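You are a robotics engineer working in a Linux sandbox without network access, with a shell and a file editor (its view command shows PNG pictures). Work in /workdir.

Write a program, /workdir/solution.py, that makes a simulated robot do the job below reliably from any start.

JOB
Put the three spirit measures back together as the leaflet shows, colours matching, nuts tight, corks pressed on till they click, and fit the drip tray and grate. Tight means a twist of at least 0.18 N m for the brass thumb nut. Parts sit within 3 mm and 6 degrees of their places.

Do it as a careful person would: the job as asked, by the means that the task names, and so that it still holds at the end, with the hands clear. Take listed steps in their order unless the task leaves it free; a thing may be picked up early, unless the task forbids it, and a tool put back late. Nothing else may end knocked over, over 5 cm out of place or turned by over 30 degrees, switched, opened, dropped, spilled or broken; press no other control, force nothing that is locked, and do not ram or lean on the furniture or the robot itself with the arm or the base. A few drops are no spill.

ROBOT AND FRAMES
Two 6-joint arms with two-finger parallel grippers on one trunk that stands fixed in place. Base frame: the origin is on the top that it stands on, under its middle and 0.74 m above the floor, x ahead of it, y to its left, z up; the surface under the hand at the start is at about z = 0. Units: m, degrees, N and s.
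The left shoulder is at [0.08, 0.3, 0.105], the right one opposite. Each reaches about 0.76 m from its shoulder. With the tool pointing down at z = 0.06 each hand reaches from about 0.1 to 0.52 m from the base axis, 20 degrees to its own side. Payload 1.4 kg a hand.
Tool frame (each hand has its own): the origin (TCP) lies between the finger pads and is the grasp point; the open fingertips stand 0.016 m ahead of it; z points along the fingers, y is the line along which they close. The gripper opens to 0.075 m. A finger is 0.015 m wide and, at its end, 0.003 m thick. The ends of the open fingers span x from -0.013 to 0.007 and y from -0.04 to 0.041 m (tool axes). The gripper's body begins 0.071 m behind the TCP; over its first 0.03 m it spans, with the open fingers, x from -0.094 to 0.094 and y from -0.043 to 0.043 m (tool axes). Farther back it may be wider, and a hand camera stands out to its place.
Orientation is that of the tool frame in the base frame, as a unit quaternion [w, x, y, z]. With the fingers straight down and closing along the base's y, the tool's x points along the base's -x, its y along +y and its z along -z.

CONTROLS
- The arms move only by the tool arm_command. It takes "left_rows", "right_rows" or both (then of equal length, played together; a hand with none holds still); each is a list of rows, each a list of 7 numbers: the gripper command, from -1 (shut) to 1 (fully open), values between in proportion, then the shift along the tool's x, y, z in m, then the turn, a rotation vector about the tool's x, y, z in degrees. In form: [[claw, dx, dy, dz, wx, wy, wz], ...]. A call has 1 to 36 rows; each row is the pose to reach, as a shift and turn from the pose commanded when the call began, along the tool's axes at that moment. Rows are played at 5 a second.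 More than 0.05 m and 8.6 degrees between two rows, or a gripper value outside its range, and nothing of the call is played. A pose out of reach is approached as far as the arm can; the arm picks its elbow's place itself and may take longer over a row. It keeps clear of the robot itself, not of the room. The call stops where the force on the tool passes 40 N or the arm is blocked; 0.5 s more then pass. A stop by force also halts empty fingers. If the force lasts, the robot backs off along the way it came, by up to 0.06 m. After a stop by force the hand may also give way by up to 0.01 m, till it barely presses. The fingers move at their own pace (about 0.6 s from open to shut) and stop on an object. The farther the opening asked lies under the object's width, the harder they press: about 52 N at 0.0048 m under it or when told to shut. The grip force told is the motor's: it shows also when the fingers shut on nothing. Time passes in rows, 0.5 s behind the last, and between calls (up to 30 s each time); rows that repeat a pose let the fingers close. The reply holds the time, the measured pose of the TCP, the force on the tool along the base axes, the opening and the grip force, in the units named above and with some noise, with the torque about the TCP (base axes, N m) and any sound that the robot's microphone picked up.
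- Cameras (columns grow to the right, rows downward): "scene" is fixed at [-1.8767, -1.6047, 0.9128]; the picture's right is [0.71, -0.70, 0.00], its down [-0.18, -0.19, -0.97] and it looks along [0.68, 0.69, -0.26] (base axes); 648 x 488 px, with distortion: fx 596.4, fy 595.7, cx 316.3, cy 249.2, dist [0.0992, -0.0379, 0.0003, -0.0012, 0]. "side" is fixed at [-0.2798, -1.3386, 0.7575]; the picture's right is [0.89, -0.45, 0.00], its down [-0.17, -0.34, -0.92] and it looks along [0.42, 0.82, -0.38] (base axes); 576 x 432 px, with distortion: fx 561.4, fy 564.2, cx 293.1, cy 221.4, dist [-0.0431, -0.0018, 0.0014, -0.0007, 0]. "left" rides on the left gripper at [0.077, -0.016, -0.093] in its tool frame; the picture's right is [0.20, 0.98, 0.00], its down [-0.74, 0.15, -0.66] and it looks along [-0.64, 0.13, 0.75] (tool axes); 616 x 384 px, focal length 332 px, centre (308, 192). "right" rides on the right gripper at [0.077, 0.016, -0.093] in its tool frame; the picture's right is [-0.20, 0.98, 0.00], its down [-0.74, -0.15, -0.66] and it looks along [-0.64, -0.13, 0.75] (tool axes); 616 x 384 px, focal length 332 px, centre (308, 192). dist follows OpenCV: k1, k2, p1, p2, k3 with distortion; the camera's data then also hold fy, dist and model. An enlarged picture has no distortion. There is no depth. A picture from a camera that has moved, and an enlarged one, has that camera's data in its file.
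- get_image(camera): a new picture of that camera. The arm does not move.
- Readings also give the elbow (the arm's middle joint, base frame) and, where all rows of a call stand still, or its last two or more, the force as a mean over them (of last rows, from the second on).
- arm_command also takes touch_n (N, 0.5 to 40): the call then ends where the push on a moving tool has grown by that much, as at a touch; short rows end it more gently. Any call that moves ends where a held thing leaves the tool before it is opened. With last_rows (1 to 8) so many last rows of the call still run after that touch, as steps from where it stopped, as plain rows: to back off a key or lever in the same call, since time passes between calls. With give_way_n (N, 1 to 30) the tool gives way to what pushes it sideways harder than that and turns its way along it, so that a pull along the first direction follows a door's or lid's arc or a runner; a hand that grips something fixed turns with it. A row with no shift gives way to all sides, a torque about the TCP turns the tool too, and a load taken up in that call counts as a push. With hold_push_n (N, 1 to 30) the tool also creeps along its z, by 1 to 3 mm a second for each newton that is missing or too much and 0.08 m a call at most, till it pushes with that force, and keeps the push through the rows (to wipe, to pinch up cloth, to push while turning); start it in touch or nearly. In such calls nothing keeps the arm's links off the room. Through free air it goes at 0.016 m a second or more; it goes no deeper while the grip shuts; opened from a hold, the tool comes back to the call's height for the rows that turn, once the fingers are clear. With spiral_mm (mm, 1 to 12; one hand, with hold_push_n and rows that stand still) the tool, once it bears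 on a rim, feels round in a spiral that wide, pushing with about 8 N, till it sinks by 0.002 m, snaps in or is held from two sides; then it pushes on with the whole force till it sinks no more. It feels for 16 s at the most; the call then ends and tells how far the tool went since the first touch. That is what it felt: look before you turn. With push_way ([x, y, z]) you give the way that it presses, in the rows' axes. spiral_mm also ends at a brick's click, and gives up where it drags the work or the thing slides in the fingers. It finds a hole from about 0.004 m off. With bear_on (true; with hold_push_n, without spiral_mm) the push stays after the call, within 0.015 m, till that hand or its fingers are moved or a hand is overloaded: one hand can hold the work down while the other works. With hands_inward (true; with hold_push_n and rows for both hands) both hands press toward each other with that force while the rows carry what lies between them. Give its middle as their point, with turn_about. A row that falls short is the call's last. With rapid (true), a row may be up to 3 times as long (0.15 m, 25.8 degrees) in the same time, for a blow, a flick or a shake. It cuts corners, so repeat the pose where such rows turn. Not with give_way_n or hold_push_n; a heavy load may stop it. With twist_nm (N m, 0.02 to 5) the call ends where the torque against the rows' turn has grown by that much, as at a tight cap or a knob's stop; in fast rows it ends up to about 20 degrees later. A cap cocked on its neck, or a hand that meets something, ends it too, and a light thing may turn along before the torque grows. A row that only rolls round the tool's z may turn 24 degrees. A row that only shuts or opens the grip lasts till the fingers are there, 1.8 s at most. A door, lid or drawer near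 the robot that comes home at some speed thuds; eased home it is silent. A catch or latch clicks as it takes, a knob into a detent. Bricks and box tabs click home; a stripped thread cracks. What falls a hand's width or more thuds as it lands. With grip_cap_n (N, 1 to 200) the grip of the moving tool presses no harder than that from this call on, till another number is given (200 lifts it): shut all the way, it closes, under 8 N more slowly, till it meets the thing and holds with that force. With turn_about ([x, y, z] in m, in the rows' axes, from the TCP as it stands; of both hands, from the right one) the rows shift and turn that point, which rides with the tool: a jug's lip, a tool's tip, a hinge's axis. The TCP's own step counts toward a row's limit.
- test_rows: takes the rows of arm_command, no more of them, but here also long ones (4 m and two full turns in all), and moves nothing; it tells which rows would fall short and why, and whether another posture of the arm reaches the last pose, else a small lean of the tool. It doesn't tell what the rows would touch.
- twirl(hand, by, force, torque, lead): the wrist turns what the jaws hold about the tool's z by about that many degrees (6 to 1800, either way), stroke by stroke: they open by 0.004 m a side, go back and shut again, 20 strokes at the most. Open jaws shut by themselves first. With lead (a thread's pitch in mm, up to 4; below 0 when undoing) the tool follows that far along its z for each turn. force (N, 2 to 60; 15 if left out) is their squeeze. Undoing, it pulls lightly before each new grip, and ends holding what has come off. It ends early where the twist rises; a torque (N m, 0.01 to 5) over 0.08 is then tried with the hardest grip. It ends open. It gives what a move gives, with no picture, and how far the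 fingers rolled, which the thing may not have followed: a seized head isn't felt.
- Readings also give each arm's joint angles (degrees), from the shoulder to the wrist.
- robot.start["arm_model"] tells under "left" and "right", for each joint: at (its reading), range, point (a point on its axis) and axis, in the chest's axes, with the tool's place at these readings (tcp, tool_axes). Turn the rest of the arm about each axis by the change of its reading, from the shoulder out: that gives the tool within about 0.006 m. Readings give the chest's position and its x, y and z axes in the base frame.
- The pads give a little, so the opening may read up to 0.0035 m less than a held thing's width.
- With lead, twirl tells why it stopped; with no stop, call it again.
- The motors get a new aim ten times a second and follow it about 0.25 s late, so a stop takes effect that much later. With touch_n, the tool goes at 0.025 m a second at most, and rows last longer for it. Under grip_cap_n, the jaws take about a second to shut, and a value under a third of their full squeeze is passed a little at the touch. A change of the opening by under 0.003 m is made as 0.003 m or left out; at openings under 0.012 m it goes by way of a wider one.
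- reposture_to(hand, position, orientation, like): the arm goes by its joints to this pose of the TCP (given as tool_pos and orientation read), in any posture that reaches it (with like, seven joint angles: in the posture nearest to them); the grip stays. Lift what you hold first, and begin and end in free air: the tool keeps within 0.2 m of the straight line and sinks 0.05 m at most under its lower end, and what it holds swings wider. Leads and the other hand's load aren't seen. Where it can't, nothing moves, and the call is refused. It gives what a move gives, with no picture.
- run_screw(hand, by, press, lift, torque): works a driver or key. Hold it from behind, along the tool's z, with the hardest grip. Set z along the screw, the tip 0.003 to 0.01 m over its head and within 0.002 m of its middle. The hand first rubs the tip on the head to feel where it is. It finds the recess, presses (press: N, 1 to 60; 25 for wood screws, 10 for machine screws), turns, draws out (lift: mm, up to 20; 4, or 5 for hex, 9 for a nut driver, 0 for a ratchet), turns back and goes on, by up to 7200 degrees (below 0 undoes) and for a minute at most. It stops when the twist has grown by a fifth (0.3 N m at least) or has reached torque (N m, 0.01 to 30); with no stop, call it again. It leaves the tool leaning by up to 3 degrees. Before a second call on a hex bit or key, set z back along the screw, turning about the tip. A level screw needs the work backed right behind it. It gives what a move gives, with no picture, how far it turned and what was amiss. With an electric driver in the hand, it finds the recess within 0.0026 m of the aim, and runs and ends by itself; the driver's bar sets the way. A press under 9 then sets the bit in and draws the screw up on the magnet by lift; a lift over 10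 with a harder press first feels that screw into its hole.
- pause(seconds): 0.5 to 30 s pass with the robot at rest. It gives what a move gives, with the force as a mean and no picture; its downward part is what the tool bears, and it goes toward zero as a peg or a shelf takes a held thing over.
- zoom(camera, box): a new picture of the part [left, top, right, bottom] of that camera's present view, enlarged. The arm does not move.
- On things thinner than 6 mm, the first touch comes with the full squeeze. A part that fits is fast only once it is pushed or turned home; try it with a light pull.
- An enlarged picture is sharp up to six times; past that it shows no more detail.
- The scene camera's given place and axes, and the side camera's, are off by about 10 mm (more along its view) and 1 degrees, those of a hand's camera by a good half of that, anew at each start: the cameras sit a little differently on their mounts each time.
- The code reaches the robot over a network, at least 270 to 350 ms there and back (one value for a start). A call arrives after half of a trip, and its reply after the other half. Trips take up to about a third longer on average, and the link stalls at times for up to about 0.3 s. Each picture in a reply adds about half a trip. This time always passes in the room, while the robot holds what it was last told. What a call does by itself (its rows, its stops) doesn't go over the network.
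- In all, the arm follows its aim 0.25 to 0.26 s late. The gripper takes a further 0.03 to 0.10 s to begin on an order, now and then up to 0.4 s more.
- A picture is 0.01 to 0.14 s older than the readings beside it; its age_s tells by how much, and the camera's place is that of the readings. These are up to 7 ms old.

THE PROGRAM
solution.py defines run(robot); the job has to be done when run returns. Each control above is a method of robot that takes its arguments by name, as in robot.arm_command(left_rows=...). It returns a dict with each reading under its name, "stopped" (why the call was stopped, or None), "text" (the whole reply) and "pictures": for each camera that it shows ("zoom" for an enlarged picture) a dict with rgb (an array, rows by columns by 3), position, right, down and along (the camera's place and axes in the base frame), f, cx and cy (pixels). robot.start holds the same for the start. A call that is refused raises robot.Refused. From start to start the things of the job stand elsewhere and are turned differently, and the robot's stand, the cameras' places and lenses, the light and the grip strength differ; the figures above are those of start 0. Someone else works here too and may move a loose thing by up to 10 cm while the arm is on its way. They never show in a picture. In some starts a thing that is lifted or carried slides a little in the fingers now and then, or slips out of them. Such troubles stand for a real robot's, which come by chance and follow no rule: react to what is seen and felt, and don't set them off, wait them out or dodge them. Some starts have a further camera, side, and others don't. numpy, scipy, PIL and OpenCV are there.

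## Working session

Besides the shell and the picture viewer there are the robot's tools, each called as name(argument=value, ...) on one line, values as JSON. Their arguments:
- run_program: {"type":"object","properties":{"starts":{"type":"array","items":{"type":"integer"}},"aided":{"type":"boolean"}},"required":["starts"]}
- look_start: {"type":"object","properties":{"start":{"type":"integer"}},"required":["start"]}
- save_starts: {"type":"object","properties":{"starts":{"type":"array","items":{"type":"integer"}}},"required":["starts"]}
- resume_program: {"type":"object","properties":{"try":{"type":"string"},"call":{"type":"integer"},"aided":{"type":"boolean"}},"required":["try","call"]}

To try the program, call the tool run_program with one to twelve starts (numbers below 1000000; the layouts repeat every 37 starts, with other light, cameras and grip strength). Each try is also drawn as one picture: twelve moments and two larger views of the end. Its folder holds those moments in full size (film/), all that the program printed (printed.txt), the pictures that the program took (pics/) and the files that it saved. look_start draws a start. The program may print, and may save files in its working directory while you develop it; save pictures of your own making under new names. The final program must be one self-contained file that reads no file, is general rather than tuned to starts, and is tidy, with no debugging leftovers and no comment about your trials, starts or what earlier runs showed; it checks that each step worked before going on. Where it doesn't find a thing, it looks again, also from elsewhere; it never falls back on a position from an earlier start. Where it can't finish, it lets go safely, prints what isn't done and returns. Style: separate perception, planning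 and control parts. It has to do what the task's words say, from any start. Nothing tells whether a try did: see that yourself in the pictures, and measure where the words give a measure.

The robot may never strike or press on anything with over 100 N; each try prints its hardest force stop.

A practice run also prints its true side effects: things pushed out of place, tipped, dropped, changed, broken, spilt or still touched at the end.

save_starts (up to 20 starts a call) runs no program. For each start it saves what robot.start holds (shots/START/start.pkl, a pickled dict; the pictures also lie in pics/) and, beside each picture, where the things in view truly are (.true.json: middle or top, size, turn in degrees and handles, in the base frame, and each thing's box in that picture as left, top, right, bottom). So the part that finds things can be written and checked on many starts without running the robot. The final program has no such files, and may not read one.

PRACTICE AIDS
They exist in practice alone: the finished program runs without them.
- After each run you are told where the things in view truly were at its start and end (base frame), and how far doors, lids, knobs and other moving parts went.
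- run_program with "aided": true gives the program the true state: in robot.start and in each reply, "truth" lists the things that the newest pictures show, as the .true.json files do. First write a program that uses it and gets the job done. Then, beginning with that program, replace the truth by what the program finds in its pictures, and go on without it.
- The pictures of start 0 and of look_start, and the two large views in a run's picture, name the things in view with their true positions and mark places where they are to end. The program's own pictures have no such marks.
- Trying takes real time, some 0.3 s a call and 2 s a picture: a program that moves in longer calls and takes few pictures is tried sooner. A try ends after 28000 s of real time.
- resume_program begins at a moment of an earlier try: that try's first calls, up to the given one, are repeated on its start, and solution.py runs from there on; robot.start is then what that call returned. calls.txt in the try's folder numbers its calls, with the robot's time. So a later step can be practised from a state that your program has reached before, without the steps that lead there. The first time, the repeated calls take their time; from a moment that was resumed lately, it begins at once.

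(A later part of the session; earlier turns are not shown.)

run_program(starts=[45,47,48,49,50,51,52,53,54,55], aided=true)

```text
start 45: the program ran to its end; ended at 2769 s after 1467 calls; force stops 0; side effects: none; picture: runs/033_start45/film.png
truly, at the start (base frame, m): red-banded sight tube middle [0.144, 0.117, 0.028], turned -65.0 degrees; red measure head middle [0.26, -0.379, 0.01], turned -123.0 degrees; orange seal ring middle [0.075, -0.142, 0.004], turned -122.0 degrees; blue float middle [0.17, -0.07, 0.009], turned 38.0 degrees; green-banded sight tube middle [0.437, -0.089, 0.035], turned 136.0 degrees; green measure head middle [0.18, -0.433, 0.01], turned -179.0 degrees; orange seal ring middle [0.54, -0.011, 0.004], turned 91.0 degrees; yellow-banded sight tube middle [0.227, 0.1, 0.045], turned -48.0 degrees; yellow measure head middle [0.368, -0.363, 0.01], turned 90.0 degrees; black drip tray middle [0.346, 0.213, 0.009], turned -113.0 degrees; steel drip grate middle [0.427, -0.543, 0.013], turned 116.0 degrees; brass thumb nut middle [0.167, -0.131, 0.006], turned -82.0 degrees; bottle cork middle [0.198, -0.232, 0.012], turned 170.0 degrees; brass thumb nut middle [0.497, -0.254, 0.006], turned 16.0 degrees; bottle cork middle [0.433, -0.163, 0.012], turned -46.0 degrees; brass thumb nut middle [0.493, -0.369, 0.006], turned -151.0 degrees
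truly, at the end (base frame, m): orange seal ring middle [0.345, -0.065, 0.082], turned -102.0 degrees; blue float middle [0.345, -0.064, 0.103], turned -10.0 degrees; red-banded sight tube middle [0.344, -0.065, 0.113], turned -133.0 degrees; red measure head middle [0.345, -0.065, 0.144], turned 169.0 degrees; orange seal ring middle [0.345, -0.15, 0.082], turned -8.0 degrees; blue float middle [0.345, -0.235, 0.103], turned -74.0 degrees; green-banded sight tube middle [0.346, -0.15, 0.12], turned 30.0 degrees; green measure head middle [0.345, -0.15, 0.158], turned -69.0 degrees; orange seal ring middle [0.345, -0.235, 0.082], turned 25.0 degrees; blue float middle [0.345, -0.15, 0.103], turned 145.0 degrees; yellow-banded sight tube middle [0.346, -0.235, 0.13], turned -100.0 degrees; yellow measure head middle [0.346, -0.235, 0.178], turned 58.0 degrees; black drip tray middle [0.276, -0.15, 0.014], turned 90.0 degrees; steel drip grate middle [0.277, -0.15, 0.022], turned -90.0 degrees; bottle cork middle [0.345, -0.065, 0.186], turned 155.0 degrees; brass thumb nut middle [0.345, -0.235, 0.194], turned -32.0 degrees
t=2768 calls=1467 112 the right arm was held up: out of reach; 159 the ring is no longer there; 350 the red tube is no longer there; 358 the red tube is no longer there; 1380 the fingers did not close on the grate

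start 47: the program ran to its end; ended at 2627 s after 1386 calls; force stops 0; side effects: none; picture: runs/033_start47/film.png
truly, at the start (base frame, m): orange seal ring middle [0.288, 0.065, 0.004], turned 20.0 degrees; blue float middle [0.262, 0.144, 0.009], turned -177.0 degrees; red-banded sight tube middle [0.456, 0.072, 0.028], turned -45.0 degrees; red measure head middle [0.386, -0.535, 0.01], turned -177.0 degrees; orange seal ring middle [0.203, 0.093, 0.004], turned -67.0 degrees; blue float middle [0.504, 0.293, 0.009], turned -47.0 degrees; green-banded sight tube middle [0.129, -0.035, 0.035], turned 174.0 degrees; green measure head middle [0.179, -0.11, 0.01], turned -63.0 degrees; orange seal ring middle [0.388, 0.072, 0.004], turned 177.0 degrees; yellow-banded sight tube middle [0.223, 0.233, 0.045], turned -46.0 degrees; yellow measure head middle [0.302, -0.326, 0.01], turned -38.0 degrees; black drip tray middle [0.455, 0.2, 0.009], turned 0.0 degrees; steel drip grate middle [0.461, -0.337, 0.013], turned -116.0 degrees; brass thumb nut middle [0.239, -0.325, 0.006], turned -25.0 degrees; bottle cork middle [0.188, -0.424, 0.012], turned -73.0 degrees; bottle cork middle [0.469, -0.131, 0.012], turned -155.0 degrees
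truly, at the end (base frame, m): orange seal ring middle [0.345, -0.15, 0.082], turned -4.0 degrees; red-banded sight tube middle [0.344, -0.065, 0.113], turned -84.0 degrees; red measure head middle [0.345, -0.064, 0.144], turned 88.0 degrees; orange seal ring middle [0.345, -0.235, 0.082], turned 122.0 degrees; green-banded sight tube middle [0.345, -0.15, 0.12], turned 71.0 degrees; green measure head middle [0.345, -0.15, 0.158], turned -72.0 degrees; orange seal ring middle [0.345, -0.065, 0.082], turned 166.0 degrees; blue float middle [0.345, -0.065, 0.103], turned 24.0 degrees; yellow-banded sight tube middle [0.346, -0.234, 0.13], turned -128.0 degrees; yellow measure head middle [0.345, -0.235, 0.178], turned -89.0 degrees; black drip tray middle [0.274, -0.149, 0.014], turned -90.0 degrees; steel drip grate middle [0.275, -0.149, 0.022], turned 90.0 degrees; bottle cork middle [0.345, -0.065, 0.186], turned -170.0 degrees; brass thumb nut middle [0.345, -0.065, 0.16], turned 6.0 degrees; grey cell cover middle [0.03, 0.57, 0.01], turned -90.0 degrees; blue top rail middle [0.225, 0.635, 0.006], turned -90.0 degrees
t=2627 calls=1386 291 the float is no longer there; 433 the yellow tube is no longer there; 441 the yellow tube is no longer there; 449 the yellow tube is no longer there; 457 the yellow tube is no longer there

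start 48: the program ran to its end; ended at 322 s after 168 calls; force stops 0; side effects: none; picture: runs/033_start48/film.png
truly, at the start (base frame, m): orange seal ring middle [0.131, 0.019, 0.004], turned -37.0 degrees; blue float middle [0.063, -0.06, 0.009], turned 36.0 degrees; red-banded sight tube middle [0.344, 0.081, 0.028], turned -11.0 degrees; red measure head middle [0.201, -0.392, 0.01], turned 88.0 degrees; orange seal ring middle [0.178, 0.228, 0.004], turned 58.0 degrees; green-banded sight tube middle [0.385, 0.301, 0.035], turned 33.0 degrees; green measure head middle [0.306, -0.288, 0.01], turned 100.0 degrees; orange seal ring middle [0.094, 0.168, 0.004], turned -3.0 degrees; yellow-banded sight tube middle [0.278, 0.096, 0.045], turned -20.0 degrees; yellow measure head middle [0.158, -0.142, 0.01], turned 3.0 degrees; black drip tray middle [0.513, 0.174, 0.009], turned -90.0 degrees; steel drip grate middle [0.368, -0.489, 0.013], turned -98.0 degrees; brass thumb nut middle [0.409, -0.194, 0.006], turned 101.0 degrees; bottle cork middle [0.129, -0.444, 0.012], turned -121.0 degrees; brass thumb nut middle [0.446, -0.325, 0.006], turned 71.0 degrees; bottle cork middle [0.263, -0.469, 0.012], turned 147.0 degrees
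truly, at the end (base frame, m): orange seal ring middle [0.296, -0.1, 0.082], turned 145.0 degrees; blue float middle [0.063, -0.06, 0.009], turned 36.0 degrees; red-banded sight tube middle [0.344, 0.081, 0.028], turned -11.0 degrees; red measure head middle [0.201, -0.392, 0.01], turned 88.0 degrees; orange seal ring middle [0.295, -0.015, 0.082], turned -124.0 degrees; blue float middle [0.427, -0.063, 0.009], turned 22.0 degrees; green-banded sight tube middle [0.385, 0.301, 0.035], turned 33.0 degrees; green measure head middle [0.306, -0.288, 0.01], turned 100.0 degrees; orange seal ring middle [0.094, 0.165, 0.004], turned -3.0 degrees; yellow measure head middle [0.158, -0.142, 0.01], turned 3.0 degrees; black drip tray middle [0.513, 0.174, 0.009], turned -90.0 degrees; steel drip grate middle [0.368, -0.489, 0.013], turned -98.0 degrees; brass thumb nut middle [0.409, -0.194, 0.006], turned 101.0 degrees; bottle cork middle [0.129, -0.444, 0.012], turned -121.0 degrees; brass thumb nut middle [0.446, -0.325, 0.006], turned 71.0 degrees; bottle cork middle [0.263, -0.469, 0.012], turned 147.0 degrees
Stopped, because the right arm was held up: out of reach. Not done: ring (yellow), float (red), float (green), float (yellow), red tube (red), green tube (green), yellow tube (yellow), red head (red), green head (green), yellow head (yellow), nut (red), nut (green), nut (yellow), cork (red), cork (green), cork (yellow), tray (front), grate (front).
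While clearing the hands: the right arm was held up: out of reach.
t=321 calls=168 153 the right arm was held up: out of reach; 154 the right arm was held up: out of reach; 155 the right arm was held up: out of reach; 156 the right arm was held up: out of reach; 157 the right arm was held up: out of reach; 158 the right arm was held up: out of reach; 159 the right arm was held up: out of reach; 160 the right arm was held up: out of reach; 161 the right arm was held up: out of reach; 162 the right arm was held up: out of reach

start 49: the program ran to its end; ended at 1526 s after 867 calls; force stops 0; side effects: none; picture: runs/033_start49/film.png
truly, at the start (base frame, m): orange seal ring middle [0.154, 0.002, 0.004], turned 4.0 degrees; blue float middle [0.216, 0.304, 0.009], turned 88.0 degrees; red-banded sight tube middle [0.329, 0.167, 0.028], turned -126.0 degrees; red measure head middle [0.195, -0.223, 0.01], turned 78.0 degrees; orange seal ring middle [0.261, 0.369, 0.004], turned 30.0 degrees; blue float middle [0.413, 0.078, 0.009], turned -49.0 degrees; green-banded sight tube middle [0.284, 0.294, 0.035], turned 24.0 degrees; green measure head middle [0.444, -0.003, 0.01], turned 173.0 degrees; orange seal ring middle [0.253, 0.2, 0.004], turned -179.0 degrees; blue float middle [0.402, 0.317, 0.009], turned 108.0 degrees; yellow-banded sight tube middle [0.153, 0.074, 0.045], turned 159.0 degrees; yellow measure head middle [0.444, -0.17, 0.01], turned -106.0 degrees; black drip tray middle [0.542, 0.146, 0.009], turned 76.0 degrees; steel drip grate middle [0.466, -0.349, 0.013], turned -68.0 degrees; brass thumb nut middle [0.41, -0.096, 0.006], turned -79.0 degrees; bottle cork middle [0.349, -0.362, 0.012], turned -18.0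 degrees
truly, at the end (base frame, m): orange seal ring middle [0.345, 0.035, 0.082], turned -136.0 degrees; blue float middle [0.345, -0.05, 0.103], turned 60.0 degrees; red-banded sight tube middle [0.346, 0.035, 0.113], turned -95.0 degrees; red measure head middle [0.345, 0.035, 0.144], turned 121.0 degrees; orange seal ring middle [0.345, -0.135, 0.082], turned 132.0 degrees; blue float middle [0.345, 0.035, 0.103], turned 23.0 degrees; green-banded sight tube middle [0.345, -0.05, 0.12], turned -55.0 degrees; green measure head middle [0.345, -0.05, 0.158], turned -137.0 degrees; orange seal ring middle [0.345, -0.05, 0.082], turned 142.0 degrees; blue float middle [0.345, -0.135, 0.103], turned 102.0 degrees; yellow-banded sight tube middle [0.345, -0.136, 0.13], turned 79.0 degrees; yellow measure head middle [0.345, -0.135, 0.178], turned -156.0 degrees; black drip tray middle [0.542, 0.146, 0.009], turned 76.0 degrees; steel drip grate middle [0.466, -0.349, 0.013], turned -68.0 degrees; brass thumb nut middle [0.41, -0.096, 0.006], turned -79.0 degrees; bottle cork middle [0.349, -0.362, 0.012], turned -18.0 degrees
Stopped, because the nut does not go down into its place. Not done: nut (green), nut (yellow), cork (red), cork (green), cork (yellow), tray (front), grate (front).
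t=1526 calls=867 571 the nut is no longer there; 713 the nut is no longer there; 721 the nut is no longer there; 729 the nut is no longer there; 737 the nut is no longer there; 745 the nut is no longer there; 753 the nut is no longer there; 761 the nut is no longer there; 769 the nut is no longer there; 781 the right arm was held up: out of reach; 862 the nut does not go down into its place

start 50: the program ran to its end; ended at 1321 s after 642 calls; force stops 0; side effects: none; picture: runs/033_start50/film.png
truly, at the start (base frame, m): orange seal ring middle [0.469, 0.165, 0.004], turned -2.0 degrees; blue float middle [0.443, 0.248, 0.009], turned -30.0 degrees; red-banded sight tube middle [0.565, 0.173, 0.028], turned -180.0 degrees; red measure head middle [0.345, -0.171, 0.01], turned -168.0 degrees; blue float middle [0.399, 0.137, 0.009], turned -27.0 degrees; green-banded sight tube middle [0.233, 0.339, 0.035], turned 114.0 degrees; green measure head middle [0.206, -0.155, 0.01], turned -104.0 degrees; orange seal ring middle [0.453, 0.59, 0.004], turned 5.0 degrees; yellow-banded sight tube middle [0.353, 0.432, 0.045], turned -67.0 degrees; yellow measure head middle [0.117, 0.05, 0.01], turned 112.0 degrees; black drip tray middle [0.529, 0.404, 0.009], turned -117.0 degrees; steel drip grate middle [0.422, -0.088, 0.013], turned -96.0 degrees; brass thumb nut middle [0.248, -0.045, 0.006], turned 123.0 degrees; bottle cork middle [0.357, -0.341, 0.012], turned 120.0 degrees; brass thumb nut middle [0.125, -0.22, 0.006], turned -136.0 degrees; bottle cork middle [0.562, 0.083, 0.012], turned -157.0 degrees
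truly, at the end (base frame, m): red-banded sight tube middle [0.565, 0.173, 0.028], turned -180.0 degrees; red measure head middle [0.345, -0.171, 0.01], turned -168.0 degrees; green-banded sight tube middle [0.233, 0.339, 0.035], turned 114.0 degrees; green measure head middle [0.206, -0.155, 0.01], turned -104.0 degrees; yellow-banded sight tube middle [0.353, 0.432, 0.045], turned -67.0 degrees; yellow measure head middle [0.117, 0.05, 0.01], turned 112.0 degrees; black drip tray middle [0.529, 0.404, 0.009], turned -117.0 degrees; steel drip grate middle [0.422, -0.088, 0.013], turned -96.0 degrees; brass thumb nut middle [0.248, -0.045, 0.006], turned 123.0 degrees; bottle cork middle [0.357, -0.341, 0.012], turned 120.0 degrees; brass thumb nut middle [0.125, -0.22, 0.006], turned -136.0 degrees; bottle cork middle [0.562, 0.083, 0.012], turned -157.0 degrees
Stopped, because no float is to be found. Not done: float (yellow), red tube (red), green tube (green), yellow tube (yellow), red head (red), green head (green), yellow head (yellow), nut (red), nut (green), nut (yellow), cork (red), cork (green), cork (yellow), tray (front), grate (front).
t=1320 calls=642 297 no float is to be found; 321 the fingers did not close on the float; 377 no float is to be found; 402 the fingers did not close on the float; 458 no float is to be found; 483 the fingers did not close on the float; 539 no float is to be found; 560 the fingers did not close on the float; 584 the fingers did not close on the float; 640 no float is to be found

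start 51: the program ran to its end; ended at 2636 s after 1467 calls; force stops 0; side effects: none; picture: runs/033_start51/film.png
truly, at the start (base frame, m): orange seal ring middle [0.176, -0.067, 0.004], turned 96.0 degrees; blue float middle [0.157, 0.262, 0.009], turned 91.0 degrees; red-banded sight tube middle [0.167, 0.06, 0.028], turned -121.0 degrees; red measure head middle [0.189, -0.157, 0.01], turned 110.0 degrees; orange seal ring middle [0.249, 0.287, 0.004], turned 1.0 degrees; blue float middle [0.333, 0.17, 0.009], turned -87.0 degrees; green-banded sight tube middle [0.359, 0.269, 0.035], turned 34.0 degrees; green measure head middle [0.384, -0.388, 0.01], turned -91.0 degrees; orange seal ring middle [0.122, 0.161, 0.004], turned 134.0 degrees; yellow-banded sight tube middle [0.152, 0.376, 0.045], turned 143.0 degrees; yellow measure head middle [0.263, -0.393, 0.01], turned -116.0 degrees; black drip tray middle [0.543, 0.186, 0.009], turned -65.0 degrees; steel drip grate middle [0.445, -0.325, 0.013], turned -90.0 degrees; brass thumb nut middle [0.069, -0.142, 0.006], turned -69.0 degrees; bottle cork middle [0.534, -0.001, 0.012], turned 63.0 degrees; brass thumb nut middle [0.248, -0.269, 0.006], turned 112.0 degrees
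truly, at the end (base frame, m): orange seal ring middle [0.345, 0.035, 0.082], turned -26.0 degrees; red-banded sight tube middle [0.346, 0.035, 0.113], turned 156.0 degrees; red measure head middle [0.345, 0.035, 0.144], turned 91.0 degrees; orange seal ring middle [0.345, -0.05, 0.082], turned -70.0 degrees; green-banded sight tube middle [0.345, -0.05, 0.12], turned 53.0 degrees; green measure head middle [0.346, -0.05, 0.158], turned -49.0 degrees; orange seal ring middle [0.346, -0.135, 0.082], turned -73.0 degrees; blue float middle [0.345, -0.05, 0.103], turned -113.0 degrees; yellow measure head middle [0.346, -0.135, 0.178], turned -127.0 degrees; black drip tray middle [0.274, -0.051, 0.014], turned -90.0 degrees; steel drip grate middle [0.274, -0.052, 0.022], turned -89.0 degrees; brass thumb nut middle [0.345, -0.05, 0.174], turned -24.0 degrees; bottle cork middle [0.345, -0.05, 0.2], turned 114.0 degrees; brass thumb nut middle [0.345, 0.035, 0.16], turned 122.0 degrees; bottle cork middle [0.345, 0.035, 0.186], turned -139.0 degrees; grey cell cover middle [0.03, 0.67, 0.01], turned -90.0 degrees
t=2636 calls=1467

start 52: the program ran to its end; ended at 2711 s after 1445 calls; force stops 0; side effects: none; picture: runs/033_start52/film.png
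truly, at the start (base frame, m): orange seal ring middle [0.372, 0.29, 0.004], turned -42.0 degrees; red-banded sight tube middle [0.454, 0.392, 0.028], turned 37.0 degrees; red measure head middle [0.476, -0.472, 0.01], turned -178.0 degrees; orange seal ring middle [0.455, 0.146, 0.004], turned -150.0 degrees; blue float middle [0.317, 0.143, 0.009], turned -161.0 degrees; green-banded sight tube middle [0.475, 0.223, 0.035], turned 45.0 degrees; orange seal ring middle [0.147, 0.123, 0.004], turned 158.0 degrees; blue float middle [0.491, 0.319, 0.009], turned -106.0 degrees; yellow-banded sight tube middle [0.265, 0.234, 0.045], turned 168.0 degrees; yellow measure head middle [0.398, -0.321, 0.01], turned 47.0 degrees; black drip tray middle [0.6, 0.009, 0.009], turned -23.0 degrees; steel drip grate middle [0.201, -0.424, 0.013], turned 57.0 degrees; brass thumb nut middle [0.186, -0.018, 0.006], turned -27.0 degrees; brass thumb nut middle [0.508, -0.183, 0.006], turned -89.0 degrees; bottle cork middle [0.366, -0.487, 0.012], turned 53.0 degrees; brass thumb nut middle [0.377, -0.241, 0.006], turned -108.0 degrees
truly, at the end (base frame, m): red-banded sight tube middle [0.345, 0.035, 0.113], turned -96.0 degrees; red measure head middle [0.345, 0.036, 0.144], turned -129.0 degrees; green-banded sight tube middle [0.345, -0.05, 0.12], turned 38.0 degrees; green measure head middle [0.344, -0.05, 0.158], turned 153.0 degrees; yellow-banded sight tube middle [0.346, -0.135, 0.13], turned 129.0 degrees; yellow measure head middle [0.346, -0.135, 0.178], turned 27.0 degrees; black drip tray middle [0.275, -0.051, 0.014], turned -90.0 degrees; steel drip grate middle [0.277, -0.052, 0.022], turned -90.0 degrees; brass thumb nut middle [0.345, 0.035, 0.16],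 turned -18.0 degrees; bottle cork middle [0.345, 0.035, 0.186], turned 84.0 degrees; brass thumb nut middle [0.345, -0.05, 0.174], turned -115.0 degrees; bottle cork middle [0.345, -0.135, 0.22], turned -180.0 degrees; bottle cork middle [0.345, -0.05, 0.2], turned -169.0 degrees; lamp thumb nut middle [0.13, 0.66, 0.007], turned 90.0 degrees; grey cell cover middle [0.03, 0.67, 0.01], turned -90.0 degrees; blue top rail middle [0.225, 0.735, 0.006], turned -90.0 degrees
t=2710 calls=1445 81 the fingers did not close on the ring; 554 the fingers did not close on the green head

start 53: the program ran to its end; ended at 2501 s after 1362 calls; force stops 0; side effects: none; picture: runs/033_start53/film.png
truly, at the start (base frame, m): orange seal ring middle [0.408, 0.345, 0.004], turned -38.0 degrees; blue float middle [0.478, 0.039, 0.009], turned -27.0 degrees; red-banded sight tube middle [0.595, 0.242, 0.028], turned 97.0 degrees; red measure head middle [0.392, -0.309, 0.01], turned 123.0 degrees; orange seal ring middle [0.333, 0.447, 0.004], turned 56.0 degrees; blue float middle [0.522, 0.102, 0.009], turned 73.0 degrees; green-banded sight tube middle [0.292, 0.571, 0.035], turned 176.0 degrees; green measure head middle [0.154, 0.042, 0.01], turned -47.0 degrees; orange seal ring middle [0.173, 0.241, 0.004], turned 117.0 degrees; blue float middle [0.299, 0.366, 0.009], turned -143.0 degrees; yellow-banded sight tube middle [0.467, 0.151, 0.045], turned 2.0 degrees; yellow measure head middle [0.101, -0.088, 0.01], turned 137.0 degrees; black drip tray middle [0.505, 0.531, 0.009], turned 97.0 degrees; steel drip grate middle [0.443, -0.119, 0.013], turned -93.0 degrees; brass thumb nut middle [0.299, -0.052, 0.006], turned 135.0 degrees;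 bottle cork middle [0.502, -0.038, 0.012], turned 100.0 degrees
truly, at the end (base frame, m): orange seal ring middle [0.345, 0.15, 0.082], turned 45.0 degrees; red-banded sight tube middle [0.346, 0.235, 0.113], turned 63.0 degrees; red measure head middle [0.345, 0.235, 0.144], turned 110.0 degrees; orange seal ring middle [0.345, 0.065, 0.082], turned -59.0 degrees; blue float middle [0.345, 0.15, 0.103], turned 73.0 degrees; green-banded sight tube middle [0.346, 0.15, 0.12], turned 55.0 degrees; green measure head middle [0.346, 0.15, 0.158], turned 41.0 degrees; orange seal ring middle [0.345, 0.235, 0.082], turned -56.0 degrees; blue float middle [0.344, 0.235, 0.103], turned -117.0 degrees; yellow-banded sight tube middle [0.345, 0.065, 0.13], turned 31.0 degrees; yellow measure head middle [0.346, 0.065, 0.178], turned 179.0 degrees; black drip tray middle [0.276, 0.149, 0.014], turned 90.0 degrees; steel drip grate middle [0.277, 0.149, 0.022], turned -90.0 degrees; brass thumb nut middle [0.345, 0.235, 0.16], turned 123.0 degrees; bottle cork middle [0.345, 0.15, 0.2], turned -132.0 degrees; brass thumb nut middle [0.345, 0.065, 0.194], turned -128.0 degrees
t=2501 calls=1362

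start 54: the program ran to its end; ended at 2676 s after 1474 calls; force stops 0; side effects: none; picture: runs/033_start54/film.png
truly, at the start (base frame, m): orange seal ring middle [0.505, 0.101, 0.004], turned 85.0 degrees; red-banded sight tube middle [0.355, 0.226, 0.028], turned 91.0 degrees; red measure head middle [0.375, -0.423, 0.01], turned -131.0 degrees; orange seal ring middle [0.447, 0.032, 0.004], turned 101.0 degrees; blue float middle [0.116, -0.078, 0.009], turned -170.0 degrees; green-banded sight tube middle [0.21, 0.121, 0.035], turned 25.0 degrees; green measure head middle [0.357, -0.244, 0.01], turned 165.0 degrees; orange seal ring middle [0.292, 0.279, 0.004], turned 97.0 degrees; blue float middle [0.431, 0.107, 0.009], turned -80.0 degrees; yellow-banded sight tube middle [0.212, -0.076, 0.045], turned 23.0 degrees; yellow measure head middle [0.497, -0.325, 0.01], turned -36.0 degrees; black drip tray middle [0.477, 0.324, 0.009], turned -107.0 degrees; steel drip grate middle [0.517, -0.062, 0.013], turned -17.0 degrees; brass thumb nut middle [0.262, -0.481, 0.006], turned 158.0 degrees; bottle cork middle [0.439, -0.397, 0.012], turned 7.0 degrees; brass thumb nut middle [0.291, -0.247, 0.006], turned -90.0 degrees
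truly, at the end (base frame, m): orange seal ring middle [0.345, -0.135, 0.082], turned -137.0 degrees; red-banded sight tube middle [0.344, 0.035, 0.113], turned 10.0 degrees; red measure head middle [0.345, 0.036, 0.144], turned -30.0 degrees; orange seal ring middle [0.344, -0.05, 0.082], turned -153.0 degrees; green-banded sight tube middle [0.344, -0.051, 0.12], turned -48.0 degrees; green measure head middle [0.344, -0.05, 0.158], turned -94.0 degrees; orange seal ring middle [0.345, 0.035, 0.082], turned 174.0 degrees; blue float middle [0.345, -0.136, 0.103], turned -113.0 degrees; yellow-banded sight tube middle [0.346, -0.135, 0.13], turned 33.0 degrees; yellow measure head middle [0.346, -0.135, 0.178], turned 12.0 degrees; black drip tray middle [0.276, -0.05, 0.014], turned 90.0 degrees; steel drip grate middle [0.277, -0.05, 0.022], turned 90.0 degrees; grey cell cover middle [0.03, 0.67, 0.01], turned -90.0 degrees; blue top rail middle [0.225, 0.735, 0.006], turned -90.0 degrees
t=2675 calls=1474 211 the float is no longer there; 1097 the left arm was held up: out of reach; 1104 the left arm was held up: out of reach

start 55: the program ran to its end; ended at 2885 s after 1622 calls; force stops 0; side effects: none; picture: runs/033_start55/film.png
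truly, at the start (base frame, m): red-banded sight tube middle [0.53, -0.055, 0.028], turned -153.0 degrees; red measure head middle [0.08, -0.458, 0.01], turned -16.0 degrees; orange seal ring middle [0.237, 0.065, 0.004], turned -177.0 degrees; blue float middle [0.36, 0.228, 0.009], turned 137.0 degrees; green-banded sight tube middle [0.315, 0.118, 0.035], turned -43.0 degrees; green measure head middle [0.126, -0.021, 0.01], turned -125.0 degrees; orange seal ring middle [0.406, 0.055, 0.004], turned -173.0 degrees; blue float middle [0.426, 0.223, 0.009], turned 52.0 degrees; yellow-banded sight tube middle [0.498, -0.127, 0.045], turned 43.0 degrees; yellow measure head middle [0.23, -0.412, 0.01], turned 66.0 degrees; black drip tray middle [0.589, 0.164, 0.009], turned -22.0 degrees; steel drip grate middle [0.497, -0.348, 0.013], turned -91.0 degrees; brass thumb nut middle [0.398, -0.424, 0.006], turned -44.0 degrees; brass thumb nut middle [0.114, -0.142, 0.006], turned -71.0 degrees; bottle cork middle [0.435, -0.29, 0.012], turned -69.0 degrees; brass thumb nut middle [0.342, -0.421, 0.006], turned 143.0 degrees
truly, at the end (base frame, m): orange seal ring middle [0.345, -0.234, 0.082], turned -61.0 degrees; red-banded sight tube middle [0.344, -0.065, 0.113], turned -173.0 degrees; red measure head middle [0.345, -0.064, 0.144], turned -133.0 degrees; orange seal ring middle [0.345, -0.065, 0.082], turned 161.0 degrees; green-banded sight tube middle [0.345, -0.15, 0.12], turned -149.0 degrees; green measure head middle [0.344, -0.15, 0.158], turned 28.0 degrees; orange seal ring middle [0.344, -0.15, 0.082], turned 38.0 degrees; yellow-banded sight tube middle [0.345, -0.235, 0.13], turned -17.0 degrees; yellow measure head middle [0.345, -0.235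, 0.178], turned 54.0 degrees; black drip tray middle [0.275, -0.151, 0.014], turned -90.0 degrees; steel drip grate middle [0.277, -0.151, 0.022], turned 90.0 degrees; brass thumb nut middle [0.345, -0.235, 0.194], turned -74.0 degrees; brass thumb nut middle [0.345, -0.065, 0.16], turned -47.0 degrees; bottle cork middle [0.345, -0.15, 0.2], turned 170.0 degrees; brass thumb nut middle [0.345, -0.15, 0.174], turned 122.0 degrees; bottle cork middle [0.345, -0.235, 0.22], turned -99.0 degrees
t=2885 calls=1622 222 the float is no longer there; 265 the float is no longer there; 273 the float is no longer there; 387 the green tube is no longer there; 395 the green tube is no longer there; 403 the green tube is no longer there; 455 the left arm was held up: out of reach; 1488 the fingers do not get down round the grate
```

```bash
cd /workdir; ls; wc -l src/*; cat build.sh; ls runs | tail -20
```

```text
__pycache__
build.sh
devlib.py
fake.py
lst.py
mont.py
pics
runs
shots
solution.py
src
start0
tmp
   234 src/arm.py
    91 src/calib.py
   146 src/coll.py
    76 src/dev0.py
    80 src/dev1.py
    59 src/dev2.py
    20 src/e1.py
    33 src/e2.py
    23 src/e3.py
    13 src/e4.py
    17 src/e5.py
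    66 src/e6.py
    61 src/e7.py
    67 src/e8.py
    15 src/e9.py
   374 src/find.py
   165 src/geom.py
    11 src/head.py
    38 src/kin.py
    67 src/log.py
   293 src/look.py
   311 src/plan.py
   143 src/scene.py
   223 src/things.py
   300 src/track.py
   475 src/work.py
  3401 total
#!/bin/sh
# usage: build.sh [RESUME python tuple] [STOP_AFTER python string] [extra python line]   (dev build with logging)
cd /workdir/src; for f in head geom track things calib find scene coll plan arm look work log; do cat $f.py; done > ../solution.py
echo "RESUME=${1:-None};STOP_AFTER=${2:-None}" >> ../solution.py
echo "$3" >> ../solution.py
cd ..; python3 -c "import solution"; date
030_start47
031_start40
031_start41
031_start44
031_start45
031_start47
031_start48
031_start49
031_start50
032_start47
033_start45
033_start47
033_start48
033_start49
033_start50
033_start51
033_start52
033_start53
033_start54
033_start55
```

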